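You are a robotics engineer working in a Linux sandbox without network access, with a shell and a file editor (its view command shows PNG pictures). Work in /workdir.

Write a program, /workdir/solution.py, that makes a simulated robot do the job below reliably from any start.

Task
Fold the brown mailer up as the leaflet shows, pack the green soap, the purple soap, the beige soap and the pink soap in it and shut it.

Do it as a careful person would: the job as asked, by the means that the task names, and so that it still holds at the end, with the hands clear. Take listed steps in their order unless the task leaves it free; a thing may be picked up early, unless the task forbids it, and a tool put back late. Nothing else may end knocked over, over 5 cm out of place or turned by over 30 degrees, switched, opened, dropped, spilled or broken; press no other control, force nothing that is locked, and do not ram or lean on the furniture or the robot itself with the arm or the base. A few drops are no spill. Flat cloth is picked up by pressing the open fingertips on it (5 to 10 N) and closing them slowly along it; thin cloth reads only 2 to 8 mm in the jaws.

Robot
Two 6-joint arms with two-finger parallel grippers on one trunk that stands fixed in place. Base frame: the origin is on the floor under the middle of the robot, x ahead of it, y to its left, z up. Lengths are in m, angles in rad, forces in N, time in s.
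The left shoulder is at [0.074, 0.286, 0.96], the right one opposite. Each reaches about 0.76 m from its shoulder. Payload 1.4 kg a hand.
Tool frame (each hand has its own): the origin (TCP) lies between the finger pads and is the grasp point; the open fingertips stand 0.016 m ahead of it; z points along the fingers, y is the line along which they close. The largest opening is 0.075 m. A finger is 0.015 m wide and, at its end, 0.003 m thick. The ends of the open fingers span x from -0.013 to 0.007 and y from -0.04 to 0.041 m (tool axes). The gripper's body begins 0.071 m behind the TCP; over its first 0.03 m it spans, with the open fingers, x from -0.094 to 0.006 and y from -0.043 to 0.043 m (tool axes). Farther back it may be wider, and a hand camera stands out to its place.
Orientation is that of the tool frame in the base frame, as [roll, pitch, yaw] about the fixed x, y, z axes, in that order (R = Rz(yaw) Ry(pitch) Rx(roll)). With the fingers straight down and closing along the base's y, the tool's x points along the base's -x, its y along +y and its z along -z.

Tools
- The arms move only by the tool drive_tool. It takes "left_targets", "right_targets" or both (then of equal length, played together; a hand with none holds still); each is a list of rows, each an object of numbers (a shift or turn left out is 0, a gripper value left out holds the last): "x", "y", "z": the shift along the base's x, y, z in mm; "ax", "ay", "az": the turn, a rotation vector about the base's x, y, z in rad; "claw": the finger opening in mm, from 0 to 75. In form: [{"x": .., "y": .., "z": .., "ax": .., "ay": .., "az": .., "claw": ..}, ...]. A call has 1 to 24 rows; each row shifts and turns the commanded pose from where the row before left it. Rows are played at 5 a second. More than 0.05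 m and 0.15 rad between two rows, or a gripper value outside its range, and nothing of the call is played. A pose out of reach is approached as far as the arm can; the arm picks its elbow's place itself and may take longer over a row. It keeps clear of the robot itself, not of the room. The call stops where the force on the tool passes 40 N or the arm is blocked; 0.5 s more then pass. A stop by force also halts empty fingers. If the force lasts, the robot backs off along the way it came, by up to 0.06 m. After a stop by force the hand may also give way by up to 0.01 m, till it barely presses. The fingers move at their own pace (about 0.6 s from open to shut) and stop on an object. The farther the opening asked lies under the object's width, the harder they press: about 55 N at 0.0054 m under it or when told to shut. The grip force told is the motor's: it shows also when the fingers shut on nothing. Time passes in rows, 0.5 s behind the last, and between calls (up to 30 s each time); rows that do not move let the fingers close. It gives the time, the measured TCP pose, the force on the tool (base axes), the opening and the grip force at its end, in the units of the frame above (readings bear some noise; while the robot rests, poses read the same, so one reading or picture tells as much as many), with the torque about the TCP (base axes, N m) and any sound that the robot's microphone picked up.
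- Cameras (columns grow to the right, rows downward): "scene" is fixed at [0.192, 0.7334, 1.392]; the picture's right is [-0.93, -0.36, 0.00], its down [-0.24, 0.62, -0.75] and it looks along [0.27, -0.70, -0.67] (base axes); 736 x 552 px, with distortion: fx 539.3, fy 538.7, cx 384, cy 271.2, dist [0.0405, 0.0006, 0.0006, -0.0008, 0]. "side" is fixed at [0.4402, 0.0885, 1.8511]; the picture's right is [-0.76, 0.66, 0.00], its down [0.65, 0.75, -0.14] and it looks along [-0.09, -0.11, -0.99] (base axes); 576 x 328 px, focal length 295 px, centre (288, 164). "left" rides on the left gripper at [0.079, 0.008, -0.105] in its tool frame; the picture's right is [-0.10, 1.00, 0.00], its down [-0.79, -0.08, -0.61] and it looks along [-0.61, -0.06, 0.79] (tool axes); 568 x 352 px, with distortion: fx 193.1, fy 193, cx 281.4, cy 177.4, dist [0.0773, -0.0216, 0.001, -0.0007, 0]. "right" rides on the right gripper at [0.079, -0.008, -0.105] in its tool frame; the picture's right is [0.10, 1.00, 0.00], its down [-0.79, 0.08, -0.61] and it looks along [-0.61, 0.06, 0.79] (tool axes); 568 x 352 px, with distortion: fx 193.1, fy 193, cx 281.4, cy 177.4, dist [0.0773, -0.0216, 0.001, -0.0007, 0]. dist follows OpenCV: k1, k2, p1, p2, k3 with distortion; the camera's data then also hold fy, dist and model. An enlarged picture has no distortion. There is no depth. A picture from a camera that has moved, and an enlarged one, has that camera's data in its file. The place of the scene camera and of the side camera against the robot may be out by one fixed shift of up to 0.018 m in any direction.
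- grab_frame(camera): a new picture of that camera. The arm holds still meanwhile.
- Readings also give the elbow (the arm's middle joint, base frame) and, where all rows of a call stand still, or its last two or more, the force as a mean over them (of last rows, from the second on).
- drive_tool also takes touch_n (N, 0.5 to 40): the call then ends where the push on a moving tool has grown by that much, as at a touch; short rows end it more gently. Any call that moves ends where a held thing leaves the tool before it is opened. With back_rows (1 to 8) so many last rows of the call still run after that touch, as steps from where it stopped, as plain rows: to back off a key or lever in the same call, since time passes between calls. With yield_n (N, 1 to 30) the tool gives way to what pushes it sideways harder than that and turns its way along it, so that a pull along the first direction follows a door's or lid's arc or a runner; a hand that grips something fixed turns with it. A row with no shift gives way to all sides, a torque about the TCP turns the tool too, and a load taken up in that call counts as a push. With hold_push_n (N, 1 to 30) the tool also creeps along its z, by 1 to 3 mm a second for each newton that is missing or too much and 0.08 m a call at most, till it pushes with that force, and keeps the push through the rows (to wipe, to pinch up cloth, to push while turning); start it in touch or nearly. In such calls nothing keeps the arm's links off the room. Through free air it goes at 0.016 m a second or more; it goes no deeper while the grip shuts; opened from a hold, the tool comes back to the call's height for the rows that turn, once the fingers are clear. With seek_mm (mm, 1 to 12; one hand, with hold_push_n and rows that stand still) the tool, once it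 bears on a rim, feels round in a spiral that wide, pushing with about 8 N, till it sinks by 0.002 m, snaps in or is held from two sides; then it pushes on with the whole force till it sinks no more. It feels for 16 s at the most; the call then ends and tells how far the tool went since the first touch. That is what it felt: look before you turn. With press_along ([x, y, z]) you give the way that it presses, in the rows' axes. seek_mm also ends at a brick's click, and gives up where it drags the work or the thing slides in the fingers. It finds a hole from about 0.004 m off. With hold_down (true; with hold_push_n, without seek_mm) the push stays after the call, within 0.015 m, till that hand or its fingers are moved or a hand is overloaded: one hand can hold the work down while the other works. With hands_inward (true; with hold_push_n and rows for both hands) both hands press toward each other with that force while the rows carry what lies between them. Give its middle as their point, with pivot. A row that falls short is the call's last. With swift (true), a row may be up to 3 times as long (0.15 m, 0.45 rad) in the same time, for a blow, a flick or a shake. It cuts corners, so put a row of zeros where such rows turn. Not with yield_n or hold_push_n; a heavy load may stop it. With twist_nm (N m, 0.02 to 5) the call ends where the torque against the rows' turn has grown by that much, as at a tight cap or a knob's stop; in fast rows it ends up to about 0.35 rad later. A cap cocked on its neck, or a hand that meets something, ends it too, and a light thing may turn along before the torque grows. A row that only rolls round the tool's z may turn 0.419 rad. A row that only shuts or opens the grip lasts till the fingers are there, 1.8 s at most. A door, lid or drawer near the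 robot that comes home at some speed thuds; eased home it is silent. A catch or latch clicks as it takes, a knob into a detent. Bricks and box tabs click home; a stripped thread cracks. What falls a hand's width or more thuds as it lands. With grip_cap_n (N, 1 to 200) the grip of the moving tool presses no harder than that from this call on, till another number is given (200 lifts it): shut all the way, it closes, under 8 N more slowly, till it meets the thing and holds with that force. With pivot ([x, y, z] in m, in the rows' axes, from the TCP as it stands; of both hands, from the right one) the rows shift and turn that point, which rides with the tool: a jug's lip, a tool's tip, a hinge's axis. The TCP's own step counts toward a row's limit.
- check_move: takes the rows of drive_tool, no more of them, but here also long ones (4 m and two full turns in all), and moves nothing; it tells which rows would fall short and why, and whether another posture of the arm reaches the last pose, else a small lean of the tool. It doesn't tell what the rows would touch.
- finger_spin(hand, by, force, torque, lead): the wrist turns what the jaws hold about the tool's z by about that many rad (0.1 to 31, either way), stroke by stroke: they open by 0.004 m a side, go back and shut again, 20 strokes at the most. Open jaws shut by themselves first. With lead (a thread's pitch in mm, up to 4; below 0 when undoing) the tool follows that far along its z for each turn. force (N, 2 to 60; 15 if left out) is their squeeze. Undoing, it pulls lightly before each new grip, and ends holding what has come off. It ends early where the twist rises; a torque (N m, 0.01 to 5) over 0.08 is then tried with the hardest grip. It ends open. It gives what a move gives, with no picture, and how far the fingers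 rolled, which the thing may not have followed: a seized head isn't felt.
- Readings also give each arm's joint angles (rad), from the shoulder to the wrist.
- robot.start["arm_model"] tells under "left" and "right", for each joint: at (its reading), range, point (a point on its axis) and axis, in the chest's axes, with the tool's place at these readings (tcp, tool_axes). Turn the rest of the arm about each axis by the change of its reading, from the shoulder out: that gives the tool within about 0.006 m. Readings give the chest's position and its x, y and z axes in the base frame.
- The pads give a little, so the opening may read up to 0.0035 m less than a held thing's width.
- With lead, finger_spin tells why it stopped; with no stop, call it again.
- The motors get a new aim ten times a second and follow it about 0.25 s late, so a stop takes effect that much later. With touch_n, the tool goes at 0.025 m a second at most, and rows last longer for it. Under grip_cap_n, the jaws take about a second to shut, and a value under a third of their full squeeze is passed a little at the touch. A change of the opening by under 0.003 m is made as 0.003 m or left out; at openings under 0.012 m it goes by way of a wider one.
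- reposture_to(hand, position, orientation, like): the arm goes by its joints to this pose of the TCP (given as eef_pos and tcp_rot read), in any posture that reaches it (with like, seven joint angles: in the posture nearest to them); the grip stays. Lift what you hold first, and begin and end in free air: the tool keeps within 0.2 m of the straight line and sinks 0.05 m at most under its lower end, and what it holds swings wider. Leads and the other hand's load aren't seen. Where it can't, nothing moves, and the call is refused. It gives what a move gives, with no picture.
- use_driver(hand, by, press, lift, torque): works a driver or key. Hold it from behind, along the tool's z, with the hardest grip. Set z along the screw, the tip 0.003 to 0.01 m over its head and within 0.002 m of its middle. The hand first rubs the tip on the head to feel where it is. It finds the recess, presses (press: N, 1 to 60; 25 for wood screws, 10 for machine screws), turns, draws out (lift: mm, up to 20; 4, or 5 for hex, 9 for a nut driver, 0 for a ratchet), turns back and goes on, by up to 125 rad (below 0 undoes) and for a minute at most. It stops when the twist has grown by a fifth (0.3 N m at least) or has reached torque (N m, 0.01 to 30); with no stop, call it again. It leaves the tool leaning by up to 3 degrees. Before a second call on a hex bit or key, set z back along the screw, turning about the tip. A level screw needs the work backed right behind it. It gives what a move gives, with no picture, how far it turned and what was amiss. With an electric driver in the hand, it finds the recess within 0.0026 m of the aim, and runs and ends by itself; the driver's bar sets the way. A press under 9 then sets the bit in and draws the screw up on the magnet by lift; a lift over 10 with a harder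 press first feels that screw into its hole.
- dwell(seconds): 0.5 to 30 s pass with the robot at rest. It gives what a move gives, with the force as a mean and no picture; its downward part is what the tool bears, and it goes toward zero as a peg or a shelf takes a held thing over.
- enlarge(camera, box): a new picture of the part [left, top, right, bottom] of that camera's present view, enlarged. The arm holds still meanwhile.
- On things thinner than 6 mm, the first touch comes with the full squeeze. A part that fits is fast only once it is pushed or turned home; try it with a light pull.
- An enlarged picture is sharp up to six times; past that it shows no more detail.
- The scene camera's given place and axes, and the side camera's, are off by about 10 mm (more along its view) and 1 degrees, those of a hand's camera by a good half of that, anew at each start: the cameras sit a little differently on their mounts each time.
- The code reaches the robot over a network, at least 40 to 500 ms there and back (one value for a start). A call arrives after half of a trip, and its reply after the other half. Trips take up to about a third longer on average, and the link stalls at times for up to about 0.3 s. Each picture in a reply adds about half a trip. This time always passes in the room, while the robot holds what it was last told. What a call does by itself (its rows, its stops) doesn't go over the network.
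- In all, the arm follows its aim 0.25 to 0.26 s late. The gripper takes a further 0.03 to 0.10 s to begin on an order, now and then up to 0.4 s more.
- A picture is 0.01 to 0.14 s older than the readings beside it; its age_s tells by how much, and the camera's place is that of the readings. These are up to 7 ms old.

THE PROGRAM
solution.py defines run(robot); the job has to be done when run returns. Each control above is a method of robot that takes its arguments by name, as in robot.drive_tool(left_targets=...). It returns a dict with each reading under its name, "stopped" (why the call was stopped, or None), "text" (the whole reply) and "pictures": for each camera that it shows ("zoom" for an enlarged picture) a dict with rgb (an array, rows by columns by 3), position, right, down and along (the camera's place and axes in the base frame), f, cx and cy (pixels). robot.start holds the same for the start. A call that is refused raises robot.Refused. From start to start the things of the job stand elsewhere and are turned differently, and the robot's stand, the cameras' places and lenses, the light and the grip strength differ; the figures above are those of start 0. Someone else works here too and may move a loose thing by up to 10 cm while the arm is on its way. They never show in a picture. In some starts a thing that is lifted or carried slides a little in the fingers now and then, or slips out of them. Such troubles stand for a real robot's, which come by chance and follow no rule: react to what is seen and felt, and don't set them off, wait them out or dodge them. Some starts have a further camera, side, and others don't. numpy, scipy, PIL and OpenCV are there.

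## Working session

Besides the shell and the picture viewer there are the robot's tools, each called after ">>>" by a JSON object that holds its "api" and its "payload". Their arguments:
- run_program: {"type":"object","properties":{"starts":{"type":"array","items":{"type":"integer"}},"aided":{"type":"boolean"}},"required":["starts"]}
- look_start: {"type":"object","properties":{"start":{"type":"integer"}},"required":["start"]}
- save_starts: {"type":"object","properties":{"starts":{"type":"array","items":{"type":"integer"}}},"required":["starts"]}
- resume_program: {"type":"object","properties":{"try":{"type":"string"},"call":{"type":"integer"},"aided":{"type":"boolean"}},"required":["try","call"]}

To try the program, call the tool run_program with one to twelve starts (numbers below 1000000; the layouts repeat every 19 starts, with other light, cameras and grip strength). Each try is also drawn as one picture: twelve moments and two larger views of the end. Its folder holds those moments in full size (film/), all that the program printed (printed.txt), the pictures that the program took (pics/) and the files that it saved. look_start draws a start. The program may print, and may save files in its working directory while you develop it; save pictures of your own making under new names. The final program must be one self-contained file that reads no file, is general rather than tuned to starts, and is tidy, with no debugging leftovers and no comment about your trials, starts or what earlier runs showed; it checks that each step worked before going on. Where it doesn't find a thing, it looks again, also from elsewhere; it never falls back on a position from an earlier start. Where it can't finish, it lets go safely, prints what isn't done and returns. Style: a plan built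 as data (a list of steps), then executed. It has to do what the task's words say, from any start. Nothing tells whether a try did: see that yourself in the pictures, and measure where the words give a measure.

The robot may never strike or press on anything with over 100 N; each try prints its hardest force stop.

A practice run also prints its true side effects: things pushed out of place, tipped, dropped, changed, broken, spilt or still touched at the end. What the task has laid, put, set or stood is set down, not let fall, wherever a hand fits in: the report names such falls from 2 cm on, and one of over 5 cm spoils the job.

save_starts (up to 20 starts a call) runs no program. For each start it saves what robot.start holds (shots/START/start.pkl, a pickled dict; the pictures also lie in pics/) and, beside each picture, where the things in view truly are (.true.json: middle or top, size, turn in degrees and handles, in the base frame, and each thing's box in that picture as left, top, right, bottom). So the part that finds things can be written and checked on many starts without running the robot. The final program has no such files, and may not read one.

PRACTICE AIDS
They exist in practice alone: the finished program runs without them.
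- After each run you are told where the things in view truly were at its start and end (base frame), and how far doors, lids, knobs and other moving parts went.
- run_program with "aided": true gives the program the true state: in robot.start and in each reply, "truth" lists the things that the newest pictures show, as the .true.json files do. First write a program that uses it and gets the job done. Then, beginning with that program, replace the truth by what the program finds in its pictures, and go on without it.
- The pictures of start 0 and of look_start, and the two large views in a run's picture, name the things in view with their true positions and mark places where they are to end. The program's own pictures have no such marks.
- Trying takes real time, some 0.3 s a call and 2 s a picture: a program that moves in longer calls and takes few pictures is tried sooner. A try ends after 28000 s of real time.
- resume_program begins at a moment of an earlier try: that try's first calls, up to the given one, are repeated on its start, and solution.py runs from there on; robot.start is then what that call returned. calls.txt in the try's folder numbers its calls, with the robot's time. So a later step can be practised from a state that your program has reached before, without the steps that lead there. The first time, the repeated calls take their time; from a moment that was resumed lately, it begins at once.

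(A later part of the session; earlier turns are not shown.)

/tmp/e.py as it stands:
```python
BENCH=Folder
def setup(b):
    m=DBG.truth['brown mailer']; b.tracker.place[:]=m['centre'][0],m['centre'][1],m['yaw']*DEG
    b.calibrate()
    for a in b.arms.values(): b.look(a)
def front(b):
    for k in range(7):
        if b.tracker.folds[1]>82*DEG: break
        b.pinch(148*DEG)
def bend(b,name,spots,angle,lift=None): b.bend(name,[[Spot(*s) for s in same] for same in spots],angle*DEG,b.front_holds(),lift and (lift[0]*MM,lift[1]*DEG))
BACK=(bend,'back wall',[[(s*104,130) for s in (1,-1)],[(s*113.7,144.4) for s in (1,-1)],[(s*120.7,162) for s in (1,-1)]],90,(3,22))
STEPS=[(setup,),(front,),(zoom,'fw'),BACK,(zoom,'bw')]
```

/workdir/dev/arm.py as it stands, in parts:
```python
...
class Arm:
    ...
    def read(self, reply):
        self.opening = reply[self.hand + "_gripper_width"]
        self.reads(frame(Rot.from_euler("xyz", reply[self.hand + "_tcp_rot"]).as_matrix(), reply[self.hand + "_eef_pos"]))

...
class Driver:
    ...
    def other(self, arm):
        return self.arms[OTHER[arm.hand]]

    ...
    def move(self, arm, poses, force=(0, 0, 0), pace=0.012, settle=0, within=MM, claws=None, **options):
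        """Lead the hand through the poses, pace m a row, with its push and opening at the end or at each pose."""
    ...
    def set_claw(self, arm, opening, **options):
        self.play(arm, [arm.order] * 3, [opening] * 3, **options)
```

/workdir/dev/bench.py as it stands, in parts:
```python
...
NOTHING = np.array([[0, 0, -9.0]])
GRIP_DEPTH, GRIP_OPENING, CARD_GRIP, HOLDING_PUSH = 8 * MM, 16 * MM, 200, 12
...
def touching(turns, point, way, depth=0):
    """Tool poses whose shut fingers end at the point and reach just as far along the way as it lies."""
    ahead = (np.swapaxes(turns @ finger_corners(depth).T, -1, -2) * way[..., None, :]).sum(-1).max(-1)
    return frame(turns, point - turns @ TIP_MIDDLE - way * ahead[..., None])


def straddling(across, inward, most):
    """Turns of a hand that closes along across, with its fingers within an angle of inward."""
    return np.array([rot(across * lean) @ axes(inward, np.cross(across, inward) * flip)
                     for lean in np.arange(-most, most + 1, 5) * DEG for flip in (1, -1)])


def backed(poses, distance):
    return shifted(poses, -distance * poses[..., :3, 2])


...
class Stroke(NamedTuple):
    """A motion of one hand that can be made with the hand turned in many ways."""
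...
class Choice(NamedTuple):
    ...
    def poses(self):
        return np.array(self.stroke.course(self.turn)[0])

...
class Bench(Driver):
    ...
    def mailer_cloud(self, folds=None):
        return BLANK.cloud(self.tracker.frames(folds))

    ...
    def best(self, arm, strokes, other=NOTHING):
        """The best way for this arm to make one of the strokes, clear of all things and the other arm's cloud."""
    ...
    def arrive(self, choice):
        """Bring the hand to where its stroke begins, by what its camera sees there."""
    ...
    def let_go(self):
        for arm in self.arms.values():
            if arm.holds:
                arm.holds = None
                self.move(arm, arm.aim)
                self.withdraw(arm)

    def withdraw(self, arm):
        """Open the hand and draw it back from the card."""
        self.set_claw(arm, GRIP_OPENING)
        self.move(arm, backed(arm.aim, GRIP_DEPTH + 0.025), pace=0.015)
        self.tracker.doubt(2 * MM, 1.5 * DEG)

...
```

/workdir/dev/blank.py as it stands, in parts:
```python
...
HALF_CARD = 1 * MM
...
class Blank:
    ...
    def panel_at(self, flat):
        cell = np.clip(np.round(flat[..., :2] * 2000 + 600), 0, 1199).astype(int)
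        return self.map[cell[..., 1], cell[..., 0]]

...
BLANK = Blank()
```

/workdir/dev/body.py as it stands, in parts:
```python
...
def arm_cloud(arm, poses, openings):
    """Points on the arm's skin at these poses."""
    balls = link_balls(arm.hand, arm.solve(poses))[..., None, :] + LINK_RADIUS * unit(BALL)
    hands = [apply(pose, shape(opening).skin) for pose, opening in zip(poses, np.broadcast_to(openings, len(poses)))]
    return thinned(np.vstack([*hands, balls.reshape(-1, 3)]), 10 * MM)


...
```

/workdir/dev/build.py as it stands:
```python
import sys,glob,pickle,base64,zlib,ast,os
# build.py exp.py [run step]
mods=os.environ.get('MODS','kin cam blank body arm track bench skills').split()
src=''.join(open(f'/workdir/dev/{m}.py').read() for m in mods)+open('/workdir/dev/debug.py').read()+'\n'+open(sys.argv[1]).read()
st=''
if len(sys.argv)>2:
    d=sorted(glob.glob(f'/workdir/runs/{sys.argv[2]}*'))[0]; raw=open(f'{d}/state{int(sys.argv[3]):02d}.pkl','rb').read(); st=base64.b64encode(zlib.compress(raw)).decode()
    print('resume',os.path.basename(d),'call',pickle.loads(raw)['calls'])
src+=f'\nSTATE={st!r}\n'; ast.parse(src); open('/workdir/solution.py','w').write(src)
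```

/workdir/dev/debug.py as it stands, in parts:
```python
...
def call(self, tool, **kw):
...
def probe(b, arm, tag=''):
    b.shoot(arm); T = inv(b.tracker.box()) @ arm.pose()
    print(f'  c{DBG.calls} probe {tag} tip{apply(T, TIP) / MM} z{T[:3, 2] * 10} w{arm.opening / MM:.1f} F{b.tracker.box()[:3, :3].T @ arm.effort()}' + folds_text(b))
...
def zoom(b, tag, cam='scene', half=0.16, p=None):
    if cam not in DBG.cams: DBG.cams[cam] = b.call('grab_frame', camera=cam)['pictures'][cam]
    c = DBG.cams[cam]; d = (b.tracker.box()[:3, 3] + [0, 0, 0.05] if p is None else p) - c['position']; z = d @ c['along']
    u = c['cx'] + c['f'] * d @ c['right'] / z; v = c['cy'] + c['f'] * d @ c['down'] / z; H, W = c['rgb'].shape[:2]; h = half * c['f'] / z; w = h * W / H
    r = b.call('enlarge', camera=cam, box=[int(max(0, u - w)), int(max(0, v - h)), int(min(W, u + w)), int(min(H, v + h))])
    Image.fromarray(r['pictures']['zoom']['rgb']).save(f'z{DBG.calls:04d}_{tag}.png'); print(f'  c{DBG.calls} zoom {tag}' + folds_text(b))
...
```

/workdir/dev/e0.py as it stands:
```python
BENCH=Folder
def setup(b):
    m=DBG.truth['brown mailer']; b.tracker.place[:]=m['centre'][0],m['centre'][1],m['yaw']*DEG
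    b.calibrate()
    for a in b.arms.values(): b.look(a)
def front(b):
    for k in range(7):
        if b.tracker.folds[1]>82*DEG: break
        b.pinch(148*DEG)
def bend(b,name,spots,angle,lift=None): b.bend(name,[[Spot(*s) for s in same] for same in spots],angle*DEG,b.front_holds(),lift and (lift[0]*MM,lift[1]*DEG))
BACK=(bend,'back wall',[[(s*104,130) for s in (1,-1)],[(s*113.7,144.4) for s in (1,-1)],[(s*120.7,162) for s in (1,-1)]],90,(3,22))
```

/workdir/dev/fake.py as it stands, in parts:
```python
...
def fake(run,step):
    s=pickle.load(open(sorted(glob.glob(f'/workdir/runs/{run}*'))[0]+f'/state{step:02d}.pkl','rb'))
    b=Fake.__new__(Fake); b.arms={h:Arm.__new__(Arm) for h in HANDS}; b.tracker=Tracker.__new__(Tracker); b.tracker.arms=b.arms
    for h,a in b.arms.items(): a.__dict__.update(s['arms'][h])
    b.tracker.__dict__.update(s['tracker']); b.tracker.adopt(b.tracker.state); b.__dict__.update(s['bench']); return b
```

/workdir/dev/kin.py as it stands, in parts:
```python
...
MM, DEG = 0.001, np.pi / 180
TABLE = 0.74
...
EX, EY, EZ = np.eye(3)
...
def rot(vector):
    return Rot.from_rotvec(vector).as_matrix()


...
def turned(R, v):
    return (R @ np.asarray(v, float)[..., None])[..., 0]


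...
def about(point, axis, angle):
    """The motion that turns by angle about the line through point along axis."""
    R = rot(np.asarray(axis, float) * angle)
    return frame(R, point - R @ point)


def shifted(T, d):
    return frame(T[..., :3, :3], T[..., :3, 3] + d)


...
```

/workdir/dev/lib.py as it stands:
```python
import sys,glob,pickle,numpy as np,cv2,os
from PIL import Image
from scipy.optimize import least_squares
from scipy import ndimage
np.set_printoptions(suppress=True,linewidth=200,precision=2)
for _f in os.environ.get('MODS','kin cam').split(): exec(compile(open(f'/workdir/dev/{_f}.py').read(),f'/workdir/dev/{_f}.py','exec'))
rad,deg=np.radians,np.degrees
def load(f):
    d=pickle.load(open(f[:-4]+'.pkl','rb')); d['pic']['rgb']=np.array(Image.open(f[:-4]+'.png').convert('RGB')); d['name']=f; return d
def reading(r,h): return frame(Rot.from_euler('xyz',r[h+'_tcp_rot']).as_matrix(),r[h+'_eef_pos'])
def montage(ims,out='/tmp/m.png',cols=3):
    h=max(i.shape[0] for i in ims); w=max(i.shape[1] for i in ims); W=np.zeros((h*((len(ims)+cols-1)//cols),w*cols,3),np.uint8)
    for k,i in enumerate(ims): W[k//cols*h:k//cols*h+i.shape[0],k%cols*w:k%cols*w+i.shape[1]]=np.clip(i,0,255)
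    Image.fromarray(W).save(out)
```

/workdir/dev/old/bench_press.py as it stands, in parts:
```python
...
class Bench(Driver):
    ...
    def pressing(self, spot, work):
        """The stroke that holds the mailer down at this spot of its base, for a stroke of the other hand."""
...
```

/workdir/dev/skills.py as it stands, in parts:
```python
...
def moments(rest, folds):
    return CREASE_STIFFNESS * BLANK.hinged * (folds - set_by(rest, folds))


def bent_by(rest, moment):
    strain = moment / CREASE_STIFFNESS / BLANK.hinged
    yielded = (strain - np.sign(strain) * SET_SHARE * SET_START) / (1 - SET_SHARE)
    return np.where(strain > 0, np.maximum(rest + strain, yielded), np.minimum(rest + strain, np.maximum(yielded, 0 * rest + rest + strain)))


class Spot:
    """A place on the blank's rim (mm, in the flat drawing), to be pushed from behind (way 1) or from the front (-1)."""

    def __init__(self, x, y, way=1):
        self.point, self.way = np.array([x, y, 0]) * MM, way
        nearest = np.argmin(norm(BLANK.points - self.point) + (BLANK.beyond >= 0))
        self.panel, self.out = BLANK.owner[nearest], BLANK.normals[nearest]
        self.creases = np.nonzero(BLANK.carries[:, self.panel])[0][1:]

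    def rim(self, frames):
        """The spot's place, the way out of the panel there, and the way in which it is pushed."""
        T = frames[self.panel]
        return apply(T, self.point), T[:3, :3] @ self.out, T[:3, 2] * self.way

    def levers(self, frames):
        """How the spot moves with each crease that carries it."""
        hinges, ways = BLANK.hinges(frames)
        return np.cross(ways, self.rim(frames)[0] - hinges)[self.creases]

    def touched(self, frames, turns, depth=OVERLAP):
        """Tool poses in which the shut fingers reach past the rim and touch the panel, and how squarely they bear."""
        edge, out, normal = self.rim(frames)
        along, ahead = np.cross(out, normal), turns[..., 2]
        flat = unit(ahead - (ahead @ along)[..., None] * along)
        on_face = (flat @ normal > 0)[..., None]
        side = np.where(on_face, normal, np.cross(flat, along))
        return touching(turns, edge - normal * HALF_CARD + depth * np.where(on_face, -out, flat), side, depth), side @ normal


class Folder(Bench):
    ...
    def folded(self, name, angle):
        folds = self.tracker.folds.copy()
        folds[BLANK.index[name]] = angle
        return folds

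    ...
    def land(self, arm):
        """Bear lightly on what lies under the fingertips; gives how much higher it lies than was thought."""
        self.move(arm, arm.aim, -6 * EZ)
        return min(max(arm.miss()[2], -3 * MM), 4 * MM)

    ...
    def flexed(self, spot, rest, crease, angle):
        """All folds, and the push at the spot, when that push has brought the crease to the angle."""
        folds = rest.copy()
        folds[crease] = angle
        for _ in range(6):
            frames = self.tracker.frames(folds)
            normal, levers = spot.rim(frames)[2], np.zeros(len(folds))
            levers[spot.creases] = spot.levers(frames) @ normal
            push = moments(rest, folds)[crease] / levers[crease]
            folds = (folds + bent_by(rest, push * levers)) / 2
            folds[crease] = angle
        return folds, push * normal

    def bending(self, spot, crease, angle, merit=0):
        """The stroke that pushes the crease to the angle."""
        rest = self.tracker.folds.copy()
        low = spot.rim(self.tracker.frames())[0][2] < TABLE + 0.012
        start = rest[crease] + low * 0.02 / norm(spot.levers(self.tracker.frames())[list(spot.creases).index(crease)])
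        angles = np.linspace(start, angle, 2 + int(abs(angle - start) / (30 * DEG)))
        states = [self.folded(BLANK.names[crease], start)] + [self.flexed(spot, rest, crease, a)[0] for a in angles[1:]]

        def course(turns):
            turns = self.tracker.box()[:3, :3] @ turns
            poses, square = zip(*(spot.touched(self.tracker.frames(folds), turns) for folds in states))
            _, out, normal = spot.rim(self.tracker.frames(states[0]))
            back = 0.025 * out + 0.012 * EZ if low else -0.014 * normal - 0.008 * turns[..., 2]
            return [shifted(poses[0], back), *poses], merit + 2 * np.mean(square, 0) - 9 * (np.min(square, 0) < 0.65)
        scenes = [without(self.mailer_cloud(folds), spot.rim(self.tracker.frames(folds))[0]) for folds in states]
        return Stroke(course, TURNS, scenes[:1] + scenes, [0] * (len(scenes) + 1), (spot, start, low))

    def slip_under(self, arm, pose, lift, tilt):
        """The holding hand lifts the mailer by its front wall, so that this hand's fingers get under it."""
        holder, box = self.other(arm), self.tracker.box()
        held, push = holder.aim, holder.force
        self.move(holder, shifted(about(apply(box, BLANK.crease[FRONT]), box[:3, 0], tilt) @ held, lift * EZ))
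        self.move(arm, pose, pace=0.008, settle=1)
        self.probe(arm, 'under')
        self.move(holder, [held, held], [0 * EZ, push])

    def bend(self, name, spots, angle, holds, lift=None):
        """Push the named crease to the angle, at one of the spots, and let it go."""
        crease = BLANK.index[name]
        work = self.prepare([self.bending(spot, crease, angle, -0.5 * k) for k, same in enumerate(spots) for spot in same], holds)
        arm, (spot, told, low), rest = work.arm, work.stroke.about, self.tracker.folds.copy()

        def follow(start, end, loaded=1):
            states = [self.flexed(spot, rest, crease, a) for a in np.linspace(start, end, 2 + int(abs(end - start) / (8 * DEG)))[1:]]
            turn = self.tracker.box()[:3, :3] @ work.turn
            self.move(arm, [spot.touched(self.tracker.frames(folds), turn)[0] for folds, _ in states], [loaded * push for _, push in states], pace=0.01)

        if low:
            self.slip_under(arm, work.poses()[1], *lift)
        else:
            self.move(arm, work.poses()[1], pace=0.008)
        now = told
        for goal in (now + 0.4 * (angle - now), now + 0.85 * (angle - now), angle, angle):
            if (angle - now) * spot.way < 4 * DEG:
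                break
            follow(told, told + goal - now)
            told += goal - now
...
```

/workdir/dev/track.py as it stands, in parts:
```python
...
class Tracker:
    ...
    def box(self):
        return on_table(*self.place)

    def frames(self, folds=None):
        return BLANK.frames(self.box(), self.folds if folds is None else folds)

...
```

>>> {"api": "resume_program", "payload": {"try": "034_start11", "call": 76, "aided": true}}

```text
start 11: the program ran to its end; ended at 159 s after 24 calls; force stops 0; side effects: sampler front is still touched; sampler left front ear is still touched; picture: runs/036_start11/film.png
truly, at the start (base frame, m): brown mailer middle [0.373, 0.154, 0.741], turned -109.0 degrees; green soap middle [0.428, -0.239, 0.754], turned 149.0 degrees; brown mailer inside top [0.377, 0.152, 0.742], turned -109.0 degrees; purple soap middle [0.358, -0.204, 0.754], turned 152.0 degrees; beige soap middle [0.396, -0.303, 0.754], turned 155.0 degrees; pink soap middle [0.326, -0.269, 0.754], turned 158.0 degrees; green soap tray middle [0.377, -0.254, 0.745], turned 154.0 degrees; brown mailer right front ear middle [0.261, 0.077, 0.741], turned to -0.0 degrees (shut 90.0, open 0.0); brown mailer right wall top middle [0.327, 0.019, 0.741], turned to 0.0 degrees (shut 90.0, open 0.0); brown mailer right inner wall middle [0.318, -0.008, 0.741], turned to 0.0 degrees (shut 90.0, open 0.0); brown mailer right outer wall middle [0.337, 0.046, 0.741], turned to -0.0 degrees (shut 90.0, open 0.0); brown mailer right back ear middle [0.415, 0.024, 0.741], turned to 0.0 degrees (shut 90.0, open 0.0); brown mailer front wall middle [0.295, 0.18, 0.741], turned to 0.0 degrees (shut 90.0, open 0.0); brown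 mailer back wall middle [0.451, 0.127, 0.741], turned to -0.0 degrees (shut 90.0, open 0.0); brown mailer right lid wing middle [0.498, 0.009, 0.741], turned to 0.0 degrees (shut 90.0, open 0.0); brown mailer left front ear middle [0.332, 0.283, 0.741], turned to -0.0 degrees (shut 90.0, open 0.0)
truly, at the end (base frame, m): brown mailer middle [0.38, 0.15, 0.741], turned -108.0 degrees; green soap middle [0.428, -0.239, 0.754], turned 149.0 degrees; brown mailer inside top [0.384, 0.149, 0.743], turned -108.0 degrees; purple soap middle [0.358, -0.204, 0.754], turned 152.0 degrees; beige soap middle [0.396, -0.303, 0.754], turned 155.0 degrees; pink soap middle [0.326, -0.269, 0.754], turned 158.0 degrees; brown mailer right lid wing middle [0.508, 0.008, 0.741], turned to -0.0 degrees (shut 90.0, open 0.0); brown mailer left front ear middle [0.354, 0.272, 0.766], turned to -3.3 degrees (shut 90.0, open 0.0); brown mailer front wall middle [0.322, 0.168, 0.767], turned to 81.0 degrees (shut 90.0, open 0.0); brown mailer right back ear middle [0.424, 0.022, 0.742], turned to 0.6 degrees (shut 90.0, open 0.0); brown mailer left outer wall middle [0.414, 0.258, 0.741], turned to 0.1 degrees (shut 90.0, open 0.0); brown mailer left wall top middle [0.423, 0.286, 0.741], turned to 0.0 degrees (shut 90.0, open 0.0); brown mailer lid middle [0.536, 0.1, 0.741], turned to 0.0 degrees (shut 90.0, open 0.0); brown mailer left inner wall middle [0.432, 0.313, 0.741], turned to 0.0 degrees (shut 90.0, open 0.0); brown mailer back wall middle [0.459, 0.125, 0.741], turned to -0.0 degrees (shut 90.0, open 0.0); brown mailer right wall top middle [0.336, 0.014, 0.742], turned to -0.0 degrees (shut 90.0, open 0.0)
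truly, parts that move: brown mailer right front ear turns from 90 (shut) to 0 (open) degrees: -0 at the start, -11.4 to -0 on the way, -11.4 at the end; brown mailer right wall top turns from 90 (shut) to 0 (open) degrees: 0 at the start, 0 to 0 on the way, -0 at the end; brown mailer right inner wall turns from 90 (shut) to 0 (open) degrees: 0 at the start, 0 to 0 on the way, -0 at the end; brown mailer right outer wall turns from 90 (shut) to 0 (open) degrees: -0 at the start, -0 to 0.5 on the way, 0.5 at the end; brown mailer right back ear turns from 90 (shut) to 0 (open) degrees: 0 at the start, 0 to 0.6 on the way, 0.6 at the end; brown mailer front wall turns from 90 (shut) to 0 (open) degrees: 0 at the start, 0 to 84.6 on the way, 81 at the end; brown mailer back wall turns from 90 (shut) to 0 (open) degrees: -0 at the start, -0 to -0 on the way, -0 at the end; brown mailer right lid wing turns from 90 (shut) to 0 (open) degrees: 0 at the start, 0 to 0.7 on the way, -0 at the end
== 3 c76 t0 real0 cpu0 bend back wall 90 (3, 22)
  c76 arrive l s1.9 z[ 4  1 -9] x[ 9 -1  4]
  c79 look l 0.95/160 d3.5 tip[-64.4 -64.6  56.3] F[-1.6  1.3  2.7] fw=83~1(85) rfe=-9~1(-11) lfe=0~8(-11) M(372, 149, 741, -108, 0) est[ 376.7  150.5 -107.8]
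  c84 arrive r s2.7 z[-8  3 -5] x[-2 -9 -3]
  c86 look r 0.75/185 d1.8 tip[134.6 132.5  12.7] F[-2.1 -0.2 -0.3] fw=83~1(83) lfe=0~8(-3) M(371, 150, 741, -108, 0) est[ 377.3  149.9 -107.5]
  c92 probe under tip[110.8 147.6   6.4] z[-8.   3.3 -5. ] w0.0 F[-4.   1.1 -4. ] fw=83~1(61) M(368, 151, 743, -108, 0) est[ 377.3  149.9 -107.5]
  c95 look r 0.95/224 d6.7 tip[99.2 95.4 82.5] F[-2.2  0.4 -2.1] fw=83~1(81) M(380, 150, 741, -108, 0) est[ 382.4  148.4 -107. ]
  c98 look r 0.89/55 d2.5 tip[116.2 145.1   2.9] F[ 3.3 -1.4  0.4] lid=-2~3(0)
== 4 c98 t158 real74 cpu3 zoom bw
  c100 zoom bw
== end c100 t158 real77
```

```bash
cd /workdir && cat dev/e0.py > /tmp/e.py && cat >> /tmp/e.py <<'EOF'
def test(b):
    L,R=b.arms['left'],b.arms['right']; held=L.aim
    b.move(R,shifted(R.aim,0.05*EZ-0.04*EY))
    for h in (20,40,60,90,130):
        b.move(L,shifted(held,h*MM*EZ)); b.probe(L,h); b.probe(R,h)
    b.call('dwell',seconds=3); b.probe(L)
    zoom(b,'up')
    b.move(L,held); b.let_go(); b.probe(L)
STEPS=[0,0,0,0,(test,)]
EOF
python3 dev/build.py /tmp/e.py 036 4
```

```text
resume 036_start11 call 98
```

>>> {"api": "resume_program", "payload": {"try": "036_start11", "call": 98, "aided": true}}

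```text
start 11: the program ran to its end; ended at 183 s after 25 calls; force stops 0; side effects: none; picture: runs/037_start11/film.png
truly, at the start (base frame, m): brown mailer middle [0.373, 0.154, 0.741], turned -109.0 degrees; green soap middle [0.428, -0.239, 0.754], turned 149.0 degrees; brown mailer inside top [0.377, 0.152, 0.742], turned -109.0 degrees; purple soap middle [0.358, -0.204, 0.754], turned 152.0 degrees; beige soap middle [0.396, -0.303, 0.754], turned 155.0 degrees; pink soap middle [0.326, -0.269, 0.754], turned 158.0 degrees; green soap tray middle [0.377, -0.254, 0.745], turned 154.0 degrees; brown mailer right front ear middle [0.261, 0.077, 0.741], turned to -0.0 degrees (shut 90.0, open 0.0); brown mailer right wall top middle [0.327, 0.019, 0.741], turned to 0.0 degrees (shut 90.0, open 0.0); brown mailer right inner wall middle [0.318, -0.008, 0.741], turned to 0.0 degrees (shut 90.0, open 0.0); brown mailer right outer wall middle [0.337, 0.046, 0.741], turned to -0.0 degrees (shut 90.0, open 0.0); brown mailer right back ear middle [0.415, 0.024, 0.741], turned to 0.0 degrees (shut 90.0, open 0.0); brown mailer front wall middle [0.295, 0.18, 0.741], turned to 0.0 degrees (shut 90.0, open 0.0); brown mailer back wall middle [0.451, 0.127, 0.741], turned to -0.0 degrees (shut 90.0, open 0.0); brown mailer right lid wing middle [0.498, 0.009, 0.741], turned to 0.0 degrees (shut 90.0, open 0.0); brown mailer left front ear middle [0.332, 0.283, 0.741], turned to -0.0 degrees (shut 90.0, open 0.0)
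truly, at the end (base frame, m): brown mailer middle [0.372, 0.15, 0.741], turned -108.0 degrees; green soap middle [0.428, -0.239, 0.754], turned 149.0 degrees; brown mailer inside top [0.376, 0.149, 0.743], turned -108.0 degrees; purple soap middle [0.358, -0.204, 0.754], turned 152.0 degrees; beige soap middle [0.396, -0.303, 0.754], turned 155.0 degrees; pink soap middle [0.326, -0.269, 0.754], turned 158.0 degrees; brown mailer left front ear middle [0.346, 0.273, 0.765], turned to -8.7 degrees (shut 90.0, open 0.0); brown mailer front wall middle [0.316, 0.169, 0.767], turned to 82.2 degrees (shut 90.0, open 0.0); brown mailer right lid wing middle [0.499, 0.007, 0.742], turned to 0.5 degrees (shut 90.0, open 0.0); brown mailer right back ear middle [0.415, 0.021, 0.742], turned to 0.6 degrees (shut 90.0, open 0.0); brown mailer left outer wall middle [0.408, 0.258, 0.741], turned to 0.4 degrees (shut 90.0, open 0.0); brown mailer left wall top middle [0.417, 0.285, 0.742], turned to 0.0 degrees (shut 90.0, open 0.0); brown mailer left inner wall middle [0.426, 0.313, 0.742], turned to 0.0 degrees (shut 90.0, open 0.0); brown mailer right inner wall middle [0.319, -0.013, 0.742], turned to -0.0 degrees (shut 90.0, open 0.0); brown mailer right wall top middle [0.328, 0.015, 0.742], turned to -0.0 degrees (shut 90.0, open 0.0); brown mailer left back ear middle [0.483, 0.228, 0.741], turned to 0.4 degrees (shut 90.0, open 0.0)
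truly, parts that move: brown mailer right front ear turns from 90 (shut) to 0 (open) degrees: -0 at the start, -11.4 to -0 on the way, -10.5 at the end; brown mailer right wall top turns from 90 (shut) to 0 (open) degrees: 0 at the start, 0 to 0 on the way, -0 at the end; brown mailer right inner wall turns from 90 (shut) to 0 (open) degrees: 0 at the start, 0 to 0 on the way, -0 at the end; brown mailer right outer wall turns from 90 (shut) to 0 (open) degrees: -0 at the start, -0 to 0.5 on the way, 0.5 at the end; brown mailer right back ear turns from 90 (shut) to 0 (open) degrees: 0 at the start, 0 to 0.6 on the way, 0.6 at the end; brown mailer front wall turns from 90 (shut) to 0 (open) degrees: 0 at the start, 0 to 84.6 on the way, 82.2 at the end; brown mailer back wall turns from 90 (shut) to 0 (open) degrees: -0 at the start, -0 to 0.3 on the way, 0.1 at the end; brown mailer right lid wing turns from 90 (shut) to 0 (open) degrees: 0 at the start, 0 to 0.7 on the way, 0.5 at the end
== 4 c98 t0 real0 cpu1 test
  c101 probe 20 tip[-56.7 -64.9  49.4] z[ 4.2  1.1 -9. ] w2.0 F[ 1.1 -0.4  1.1] fw=83~1(79) lid=-2~3 rfe=-9~1 lfe=0~8(-3) M(373, 151, 758, -108, 4) est[ 382.8  148.4 -106.2]
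  c102 probe 20 tip[164.4 148.3  33.2] z[-8.   3.4 -5. ] w0.0 F[ 3.  -1.7  1.7]
  c104 probe 40 tip[-56.1 -65.2  67.6] z[ 4.2  1.  -9. ] w2.0 F[ 0.7 -0.6  1.8] fw=83~1(75) M(372, 151, 773, -108, 7) est[ 382.8  148.4 -106.2]
  c105 probe 40 tip[164.8 148.3  33.2] z[-8.   3.4 -5. ] w0.0 F[ 2.8 -1.6  1.6]
  c107 probe 60 tip[-55.8 -65.8  88.1] z[ 4.3  1.  -9. ] w2.0 F[ 0.7 -0.4  1.6] fw=83~1(72) M(371, 151, 790, -108, 11) est[ 382.8  148.4 -106.2]
  c108 probe 60 tip[164.9 147.8  33. ] z[-8.   3.4 -5. ] w0.0 F[ 2.9 -1.6  1.7]
  c110 probe 90 tip[-55.8 -65.5 117.7] z[ 4.3  1.  -9. ] w2.0 F[ 0.6 -0.6  1.8] fw=83~1(66) M(370, 151, 814, -108, 16) est[ 382.8  148.4 -106.2]
  c111 probe 90 tip[165.1 147.9  33.1] z[-7.9  3.4 -5. ] w0.0 F[ 2.8 -1.6  1.6]
  c113 probe 130 tip[-55.4 -66.4 156.7] z[ 4.3  1.  -9. ] w2.0 F[ 0.4 -0.7  2.2] fw=83~1(59) M(367, 152, 847, -108, 24) est[ 382.8  148.4 -106.2]
  c114 probe 130 tip[165.2 148.   33.2] z[-7.9  3.4 -5. ] w0.0 F[ 2.7 -1.6  1.6]
  c116 probe  tip[-54.9 -66.3 157.8] z[ 4.3  1.  -9. ] w2.0 F[ 0.2 -0.7  2.3]
  c118 zoom up M(367, 152, 848, -108, 24) est[ 382.8  148.4 -106.2]
  c123 probe  tip[-69.8 -68.9  58.7] z[ 4.3  1.  -9. ] w16.0 F[-2.9 -1.4  3.3] fw=83~1(82) lfe=0~8(-9) M(372, 150, 741, -108, 0) est[ 382.8  148.4 -106.2]
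== end c123 t183 real55
```

```bash
cd /workdir && python3 - <<'EOF'
s=open('dev/skills.py').read()
a=s.index("    def slip_under"); b=s.index("    def bend(")
s=s[:a]+'''    def slip_under(self, arm, pose, lift):
        """The holding hand lifts the mailer by its front wall, so that this hand's fingers get under it."""
        holder = self.other(arm)
        held, push = holder.aim, holder.force
        self.move(holder, [held, shifted(held, lift * EZ)])
        self.move(arm, pose, pace=0.008, settle=1)
        self.probe(arm, 'under')
        self.move(holder, [held, held], [0 * EZ, push])

'''+s[b:]
s=s.replace("self.slip_under(arm, work.poses()[1], *lift)","self.slip_under(arm, work.poses()[1], lift)")
open('dev/skills.py','w').write(s)
s=open('dev/e0.py').read()
s=s.replace("lift and (lift[0]*MM,lift[1]*DEG)","lift and lift*MM").replace("90,(3,22))","90,70)")
open('dev/e0.py','w').write(s)
EOF
(cat dev/e0.py; echo "STEPS=[(setup,),(front,),(zoom,'fw'),BACK,(zoom,'bw')]") > /tmp/e.py; python3 dev/build.py /tmp/e.py 034 3
```

```text
resume 034_start11 call 76
```

>>> {"api": "resume_program", "payload": {"try": "034_start11", "call": 76, "aided": true}}

```text
start 11: the program ran to its end; ended at 160 s after 23 calls; force stops 0; side effects: sampler front is still touched; sampler left front ear is still touched; picture: runs/038_start11/film.png
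truly, at the start (base frame, m): brown mailer middle [0.373, 0.154, 0.741], turned -109.0 degrees; green soap middle [0.428, -0.239, 0.754], turned 149.0 degrees; brown mailer inside top [0.377, 0.152, 0.742], turned -109.0 degrees; purple soap middle [0.358, -0.204, 0.754], turned 152.0 degrees; beige soap middle [0.396, -0.303, 0.754], turned 155.0 degrees; pink soap middle [0.326, -0.269, 0.754], turned 158.0 degrees; green soap tray middle [0.377, -0.254, 0.745], turned 154.0 degrees; brown mailer right front ear middle [0.261, 0.077, 0.741], turned to -0.0 degrees (shut 90.0, open 0.0); brown mailer right wall top middle [0.327, 0.019, 0.741], turned to 0.0 degrees (shut 90.0, open 0.0); brown mailer right inner wall middle [0.318, -0.008, 0.741], turned to 0.0 degrees (shut 90.0, open 0.0); brown mailer right outer wall middle [0.337, 0.046, 0.741], turned to -0.0 degrees (shut 90.0, open 0.0); brown mailer right back ear middle [0.415, 0.024, 0.741], turned to 0.0 degrees (shut 90.0, open 0.0); brown mailer front wall middle [0.295, 0.18, 0.741], turned to 0.0 degrees (shut 90.0, open 0.0); brown mailer back wall middle [0.451, 0.127, 0.741], turned to -0.0 degrees (shut 90.0, open 0.0); brown mailer right lid wing middle [0.498, 0.009, 0.741], turned to 0.0 degrees (shut 90.0, open 0.0); brown mailer left front ear middle [0.332, 0.283, 0.741], turned to -0.0 degrees (shut 90.0, open 0.0)
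truly, at the end (base frame, m): brown mailer middle [0.37, 0.152, 0.741], turned -107.0 degrees; green soap middle [0.428, -0.239, 0.754], turned 149.0 degrees; brown mailer inside top [0.373, 0.15, 0.743], turned -107.0 degrees; purple soap middle [0.358, -0.204, 0.754], turned 152.0 degrees; beige soap middle [0.396, -0.303, 0.754], turned 155.0 degrees; pink soap middle [0.326, -0.269, 0.754], turned 158.0 degrees; brown mailer right lid wing middle [0.498, 0.01, 0.741], turned to -0.0 degrees (shut 90.0, open 0.0); brown mailer left front ear middle [0.344, 0.273, 0.766], turned to -2.9 degrees (shut 90.0, open 0.0); brown mailer front wall middle [0.313, 0.169, 0.767], turned to 83.0 degrees (shut 90.0, open 0.0); brown mailer right back ear middle [0.414, 0.024, 0.741], turned to -0.0 degrees (shut 90.0, open 0.0); brown mailer left outer wall middle [0.403, 0.26, 0.741], turned to 0.3 degrees (shut 90.0, open 0.0); brown mailer left wall top middle [0.412, 0.288, 0.742], turned to -0.0 degrees (shut 90.0, open 0.0); brown mailer lid middle [0.526, 0.103, 0.741], turned to 0.2 degrees (shut 90.0, open 0.0); brown mailer left inner wall middle [0.421, 0.315, 0.742], turned to -0.0 degrees (shut 90.0, open 0.0); brown mailer back wall middle [0.448, 0.127, 0.741], turned to -0.2 degrees (shut 90.0, open 0.0); brown mailer right outer wall middle [0.336, 0.043, 0.741], turned to 0.3 degrees (shut 90.0, open 0.0)
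truly, parts that move: brown mailer right front ear turns from 90 (shut) to 0 (open) degrees: -0 at the start, -11.4 to -0 on the way, -11.4 at the end; brown mailer right wall top turns from 90 (shut) to 0 (open) degrees: 0 at the start, 0 to 0 on the way, -0 at the end; brown mailer right inner wall turns from 90 (shut) to 0 (open) degrees: 0 at the start, 0 to 0 on the way, -0 at the end; brown mailer right outer wall turns from 90 (shut) to 0 (open) degrees: -0 at the start, -0 to 0.6 on the way, 0.3 at the end; brown mailer right back ear turns from 90 (shut) to 0 (open) degrees: 0 at the start, 0 to 0 on the way, -0 at the end; brown mailer front wall turns from 90 (shut) to 0 (open) degrees: 0 at the start, 0 to 108.6 on the way, 83 at the end; brown mailer back wall turns from 90 (shut) to 0 (open) degrees: -0 at the start, -0.2 to 0.5 on the way, -0.2 at the end; brown mailer right lid wing turns from 90 (shut) to 0 (open) degrees: 0 at the start, 0 to 2.7 on the way, -0 at the end
== 3 c76 t0 real0 cpu0 bend back wall 90 70
  c76 arrive l s1.9 z[ 4  1 -9] x[ 9 -1  4]
  c79 look l 0.95/159 d3.6 tip[-64.5 -65.9  55.7] F[-1.   1.6  1.7] fw=83~1(85) rfe=-9~1(-11) lfe=0~8(-11) M(372, 149, 741, -108, 0) est[ 376.7  150.5 -107.8]
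  c83 arrive r s2.7 z[-8  3 -5] x[-2 -9 -3]
  c85 look r 0.76/188 d1.3 tip[133.3 131.2  14.1] F[-1.9 -0.  -0.2] fw=83~1(83) lfe=0~8(-3) M(371, 149, 741, -108, 0) est[ 376.8  149.4 -107.6]
  c91 probe under tip[110.4 149.5   8.3] z[-8.   3.3 -5. ] w0.0 F[-2.7  0.4 -2.9] fw=83~1(70) M(372, 151, 798, -108, 12) est[ 376.8  149.4 -107.6]
  c94 look r 0.13/169 d0.1 tip[102.5 106.2  77.2] F[-1.8 -0.4 -0.6] fw=83~1(109) rwg=0~8(3) M(364, 153, 765, -107, 25) est[ 376.8  149.4 -107.6]
  c97 look r 0.88/58 d4.4 tip[117.  145.1   3.2] F[ 1.6 -0.6 -0.7] fw=83~1(83) lid=-4~2(0) rwg=1~2(-0) M(370, 152, 741, -107, 0) est[ 372.8  149.7 -105.4]
== 4 c97 t158 real79 cpu3 zoom bw
  c99 zoom bw
== end c99 t158 real82
```

```bash
cd /workdir && grep -n -A14 "def pressing\|def press" dev/old/*.py | cut -c1-200 | head -60; for r in 025 026 027 028; do echo == $r; cut -c1-190 runs/${r}*/printed.txt | grep -a -v '^  File\|^    ' | tail -14; done; cat > /tmp/t.py <<'EOF'
exec(open('/workdir/dev/fake.py').read())
f=BLANK.face; o=BLANK.panel_at(f); fr=BLANK.frames(np.eye(4),np.eye(len(BLANK.names))[1]*83*DEG); p=turned(fr[o,:3,:3],f)+fr[o,:3,3]
print('area',len(f)*64e-6); base=~BLANK.carries[1][o]; back=BLANK.carries[2][o]
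print('Mfront/W',(p[base,1]+.0562).sum()/len(f)*1e3,'Mback/W',(p[back,1]-.0562).sum()/len(f)*1e3)
EOF
python3 /tmp/t.py
```

```text
dev/old/bench_press.py:103:    def pressing(self, spot, work):
dev/old/bench_press.py-104-        """The stroke that holds the mailer down at this spot of its base, for a stroke of the other hand."""
dev/old/bench_press.py-105-        def course(turns):
dev/old/bench_press.py-106-            pose = touching(turns, apply(self.tracker.box(), [*spot, HALF_CARD]), -EZ)
dev/old/bench_press.py-107-            upright = -turns[..., 2, 2]
dev/old/bench_press.py-108-            return [shifted(pose, 0.012 * EZ - 0.012 * turns[..., 2]), pose, pose], np.where(upright > 0.6, upright, -9)
dev/old/bench_press.py-109-        scene = without(thinned(np.vstack(work.scenes), 6 * MM), apply(self.tracker.box(), [*spot, 0]))
dev/old/bench_press.py-110-        return Stroke(course, [scene] * 3, [0 * EZ, -HOLDING_PUSH * EZ, bracing(work) - HOLDING_PUSH * EZ])
dev/old/bench_press.py-111-
dev/old/bench_press.py-112-    def way_to(self, arm, goal, opening):
dev/old/bench_press.py-113-        return route(arm, goal, max(opening, arm.claw), np.vstack([self.mailer_cloud(), self.things]), self.body(self.other(arm)))
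dev/old/bench_press.py-114-
dev/old/bench_press.py-115-    def travel(self, arm, goal, opening):
dev/old/bench_press.py-116-        """Take the hand to the goal through free air; the other hand makes way if it has to."""
dev/old/bench_press.py-117-        try:
== 025
  c108 look r 0.99/313 d0.4 tip[101.9 153.6 122.9] F[ 3.2 -1.8  6.6]
  c108 arrive r s3.2 z[-6  0 -8] x[ 6  7 -4]
  c110 look r 0.90/259 d0.4 tip[ 95.8 215.7  12.7] F[-1.3  0.9 -1. ]
  c116 look r 0.93/293 d0.4 tip[ 94.9 174.9  32.6] F[ 2.1 -0.8  3.2]
  c118 look r 0.97/299 d0.5 tip[ 94.1 133.8 110. ] F[ 2.4 -0.8  3.1]
  c120 look r 0.99/314 d0.4 tip[102.3 154.  120.9] F[ 3.4 -1.7  6.8]
  c120 arrive r s3.2 z[-6  0 -8] x[ 6  7 -4]
  c122 look r 0.89/257 d0.3 tip[ 97.2 216.8  11.3] F[-1.3  0.7 -0.8]
  c128 look r 0.92/293 d0.4 tip[ 98.1 172.8  29.2] F[ 2.1 -0.7  3.4]
  c130 look r 0.97/300 d0.1 tip[ 94.6 133.6 110.5] F[ 2.8 -1.1  3.4]
  c132 look r 0.98/312 d0.7 tip[102.  152.7 120.1] F[ 3.5 -1.8  7.2]
== 4 c132 t171 real239 cpu11 zoom bw
  c133 zoom bw
== end c133 t171 real240
== 026
  c46 arrive r s1.7 z[-3  0 -9] x[ 9  0 -3]
  c48 look r 0.88/195 d1.1 tip[ 53.7 -87.1  14.8] F[-0.3  0.8  2.8]
  c54 probe shut tip[ 53.4 -82.4   2.9] z[-3.5  0.4 -9.4] w57.4 F[ -1.8   0.1 -13.7] M(368, 156, 741, -109, 0) est[ 376.7  155.4 -108.9]
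  c56 probe up tip[ 51.9 -69.7  24.4] z[-3.4 -6.4 -6.8] w55.7 F[  0.4   0.8 -13.8]
  c60 look r 0.89/129 d1.1 tip[ 58.4 -77.9  21.3] F[1.1 1.6 5.7] M(369, 156, 741, -109, 0) est[ 376.3  156.2 -109. ]
== 4 c60 t75 real61 cpu2 pinch 86
  c60 arrive r s1.7 z[-3  0 -9] x[ 9  0 -3]
  c62 look r 0.88/194 d1.2 tip[ 54.4 -86.6  14.7] F[-0.3  0.7  3.1]
  c68 probe shut tip[ 54.4 -84.4   3.1] z[-3.4  0.4 -9.4] w57.7 F[ -1.9   1.9 -14.2] M(367, 157, 741, -110, 0) est[ 375.5  156.1 -109. ]
  c70 probe up tip[ 52.7 -72.1  24.6] z[-3.4 -6.5 -6.8] w56.3 F[  0.5   1.  -14. ]
  c74 look r 0.90/132 d1.4 tip[ 56.9 -79.1  23.6] F[1.2 2.  6. ] M(368, 156, 741, -110, 0) est[ 374.6  157.  -109.1]
== 5 c74 t93 real81 cpu3 zoom fw
  c76 zoom fw
== end c76 t93 real82
== 027
== 1 c18 t0 real0 cpu0 trial 10 8 16 8
== 2 c32 t40 real26 cpu1 trial 10 14 24 12
   ! c39 left ft [-0.2, 3.1, 29.2] mine [  0.5  -2.1 -34.3] q [-0.2  0.4  2.4  0.3 -0.  -1.4] tau [-0.8  6.9  3.9 -0.3  1.2 -0.2]
== 3 c45 t61 real56 cpu1 trial 10 14 24 20
   !! c51 stopped: stopped in row 1 (left hand): the force on the tool passed its limit at 40 N (the readings are from after the stop); the commanded pose is now the mea
Traceback (most recent call last):
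<run_path>.Trouble: stopped in row 1 (left hand): the force on the tool passed its limit at 40 N (the readings are from after the stop); the commanded pose is now the measured one

== end c53 t69 real66
== 028
  c46 arrive r s1.3 z[-3  0 -9] x[ 9  0 -3]
  c48 look r 0.80/174 d2.3 tip[ 53.1 -78.2  17.7] F[-1.8  1.1 -5.8]
  c54 probe shut tip[ 54.3 -80.8   2.7] z[-3.4  0.4 -9.4] w49.6 F[-0.3 -0.3 -9.7] M(369, 156, 741, -109, 0) est[ 377.8  155.8 -108.6]
  c56 probe up tip[ 52.4 -68.   21.2] z[-3.3 -6.5 -6.8] w48.7 F[  0.5   1.6 -11.1] fw=28~1(71) M(369, 156, 741, -110, 0) est[ 377.8  155.8 -108.6]
  c60 look r 0.86/106 d2.0 tip[ 57.9 -74.7  21.9] F[1.3 1.6 5.4] fw=36~1(35) M(372, 156, 741, -109, 0) est[ 379.2  156.3 -108.9]
== 4 c60 t76 real70 cpu3 pinch 86
  c60 arrive r s1.3 z[-3  0 -9] x[ 9  0 -3]
  c62 look r 0.82/169 d2.0 tip[ 53.4 -77.7  17.7] F[-2.   1.  -6.1]
  c68 probe shut tip[ 53.8 -77.1   3. ] z[-3.4  0.4 -9.4] w46.8 F[ -2.2  -0.3 -13.3] M(369, 157, 741, -110, 0) est[ 377.9  156.6 -108.8]
  c70 probe up tip[ 52.1 -65.8  20.3] z[-3.4 -6.5 -6.8] w45.9 F[  0.6   1.3 -11.3] fw=35~1(79)
  c74 look r 0.88/125 d6.3 tip[ 56.3 -78.3  23.6] F[1.1 1.6 5.2] fw=39~1(40) M(376, 155, 741, -109, 0) est[ 383.   155.6 -108.4]
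== 5 c74 t96 real92 cpu3 zoom fw
  c76 zoom fw
== end c76 t96 real94
area 0.100544
Mfront/W 114.01553150859326 Mback/W 40.9662635264163
```

```bash
cd /workdir && python3 - <<'EOF'
s=open('dev/skills.py').read()
s=s.replace("low * 0.02 /","low * 0.011 /").replace("0.025 * out + 0.012 * EZ if low","0.025 * out + 0.02 * EZ if low")
a=s.index("    def slip_under"); b=s.index("    def bend(")
s=s[:a]+'''    def pressing(self, x, y, opening):
        """The stroke that stands the open fingertips on the base, to both sides of the place x, y (mm)."""
        place = np.array([x * MM, y * MM, HALF_CARD])

        def course(turns):
            pose = self.tracker.box() @ touching(turns, place, -EZ)
            feet = np.abs(place) + np.abs(turns[..., 1]) * opening / 2
            return [shifted(backed(pose, 0.012), 0.012 * EZ), pose], np.where((feet[..., 0] < 0.078) & (feet[..., 1] < 0.048), -turns[..., 2, 2], -9)
        turns = np.vstack([straddling(rot(EZ * way) @ EX, -EZ, 45) for way in np.arange(0, 180, 15) * DEG])
        return Stroke(course, turns, [self.mailer_cloud()[BLANK.skin_owner > 0]] * 2, [opening] * 2, (x, y))

    def presses(self):
        return [self.pressing(x, y, 0.07) for x in (-40, 0, 40) for y in (-12, 12)]

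    def press(self, choice):
        """Hold the mailer down on the table."""
        self.arrive(choice)
        self.move(choice.arm, choice.poses()[1], pace=0.008)
        self.move(choice.arm, shifted(choice.arm.aim, self.land(choice.arm) * EZ), -20 * EZ)
        choice.arm.holds = choice.stroke.about

    def slip_under(self, work, lift):
        """The holding hand lifts the mailer by its front wall, so that this hand's fingers get under it."""
        holder = self.other(work.arm)
        held = holder.aim
        self.move(holder, [held, shifted(held, lift * EZ)])
        self.move(work.arm, work.poses()[1], pace=0.008, settle=1)
        self.move(holder, held)
        self.let_go()
        base = BLANK.skin_owner > 0
        fingers = arm_cloud(work.arm, work.poses(), 0)
        hold = self.best(holder, self.presses(), np.vstack([fingers, *[s[s[:, 2] > TABLE + 0.008] for s in work.stroke.scenes]]))
        work.arm.holds = "under"
        self.press(hold)
        work.arm.holds = None
        self.probe(work.arm, 'under')

'''+s[b:]
s=s.replace("self.slip_under(arm, work.poses()[1], lift)","self.slip_under(work, lift)")
open('dev/skills.py','w').write(s)
s=open('dev/bench.py').read()
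s=s.replace("""        self.set_claw(arm, GRIP_OPENING)
        self.move(arm, backed""","""        self.set_claw(arm, max(arm.claw, GRIP_OPENING))
        self.move(arm, backed""")
open('dev/bench.py','w').write(s)
EOF
cat > /tmp/t.py <<'EOF'
exec(open('/workdir/dev/fake.py').read())
b=fake('034',3)
BACK[0](b,*BACK[1:])
EOF
python3 /tmp/t.py; python3 dev/build.py /tmp/e.py 034 3
```

```text
   l s1.9 z[ 4  1 -9] x[ 9 -1  4] at[-53 -60  29]
   r s2.1 z[-7  3 -7] x[-4 -9  0] at[110 148   0]
resume 034_start11 call 76Traceback (most recent call last):
  File "/tmp/t.py", line 3, in <module>
    BACK[0](b,*BACK[1:])
    ~~~~~~~^^^^^^^^^^^^^
  File "<string>", line 10, in bend
  File "/workdir/dev/skills.py", line 222, in bend
    self.slip_under(work, lift)
    ~~~~~~~~~~~~~~~^^^^^^^^^^^^
  File "/workdir/dev/skills.py", line 206, in slip_under
    self.press(hold)
    ~~~~~~~~~~^^^^^^
  File "/workdir/dev/skills.py", line 189, in press
    self.arrive(choice)
    ~~~~~~~~~~~^^^^^^^^
  File "<string>", line 18, in arrive
AttributeError: 'NoneType' object has no attribute 'poses'
```

```bash
cd /workdir && cat > /tmp/t.py <<'EOF'
exec(open('/workdir/dev/fake.py').read())
b=fake('034',3)
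try: BACK[0](b,*BACK[1:])
except Exception as e:
    tb=sys.exc_info()[2]
    while tb.tb_frame.f_code.co_name!='slip_under': tb=tb.tb_next
    L=tb.tb_frame.f_locals; h=L['holder']; w=L['work']
    print(b.flexed(w.stroke.about[0],b.tracker.folds,2,90*DEG)[0]/DEG)
    for nm,c in (('none',NOTHING),('fingers',L['fingers']),('card',np.vstack([s[s[:, 2] > TABLE + 0.008] for s in w.stroke.scenes]))):
        for s in b.presses():
            c_=b.best(h,[s],c); print(nm,s.about,c_ and (round(c_.score,1),c_.turn[:,2]*10,c_.turn[:,0]*10))
EOF
python3 /tmp/t.py
```

```text
   l s1.9 z[ 4  1 -9] x[ 9 -1  4] at[-53 -60  29]
   r s2.1 z[-7  3 -7] x[-4 -9  0] at[110 148   0]
[  0.   82.4  90.   38.1   0.    0.   -9.1   0.    0.    0.  729.4   0.    0.3   0.    0.    0.    0. ]
none (-40, -12) (np.float64(3.2), array([  0.,   0., -10.]), array([ 5. , -8.7,  0. ]))
none (-40, 12) (np.float64(3.2), array([  0.8,  -0.2, -10. ]), array([ 9.6, -2.6,  0.9]))
none (0, -12) (np.float64(3.2), array([  0.,   0., -10.]), array([ 5. , -8.7,  0. ]))
none (0, 12) (np.float64(3.2), array([  0.8,  -0.2, -10. ]), array([ 9.6, -2.6,  0.9]))
none (40, -12) (np.float64(3.2), array([  0.,   0., -10.]), array([ 5. , -8.7,  0. ]))
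none (40, 12) (np.float64(3.2), array([  0.8,  -0.2, -10. ]), array([ 9.6, -2.6,  0.9]))
fingers (-40, -12) (np.float64(3.2), array([  0.,   0., -10.]), array([ 5. , -8.7,  0. ]))
fingers (-40, 12) (np.float64(3.2), array([  0.8,  -0.2, -10. ]), array([ 9.6, -2.6,  0.9]))
fingers (0, -12) (np.float64(3.2), array([  0.,   0., -10.]), array([ 5. , -8.7,  0. ]))
fingers (0, 12) (np.float64(3.2), array([  0.8,  -0.2, -10. ]), array([ 9.6, -2.6,  0.9]))
fingers (40, -12) (np.float64(2.5), array([ 3. , -3. , -9.1]), array([ 6.4, -6.4,  4.2]))
fingers (40, 12) (np.float64(3.1), array([ 2.2, -1.3, -9.7]), array([ 8.4, -4.8,  2.6]))
card (-40, -12) None
card (-40, 12) None
card (0, -12) None
card (0, 12) None
card (40, -12) None
card (40, 12) None
```

```bash
cd /workdir && python3 - <<'EOF'
s=open('dev/skills.py').read()
a=s.index("def bent_by"); b=s.index("class Spot")
s=s[:a]+s[b:]
a=s.index("        folds = rest.copy()\n        folds[crease] = angle\n        for _"); b=s.index("    def bending")
s=s[:a]+'''        folds = self.folded(BLANK.names[crease], angle)
        frames = self.tracker.frames(folds)
        normal = spot.rim(frames)[2]
        return folds, normal * moments(rest, folds)[crease] / (spot.levers(frames)[list(spot.creases).index(crease)] @ normal)

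'''+s[b:]
open('dev/skills.py','w').write(s)
EOF
python3 /tmp/t.py; python3 dev/build.py /tmp/e.py 034 3
```

```text
   l s3.1 z[ -1   1 -10] x[10  0 -1] at[-61 -60  28]
   r s1.8 z[-7  3 -7] x[ -1 -10  -3] at[116 163  -1]
   l s2.3 z[ 0  5 -9] x[ 0 -9 -5] at[  0 -12   4]
resume 034_start11 call 76
```

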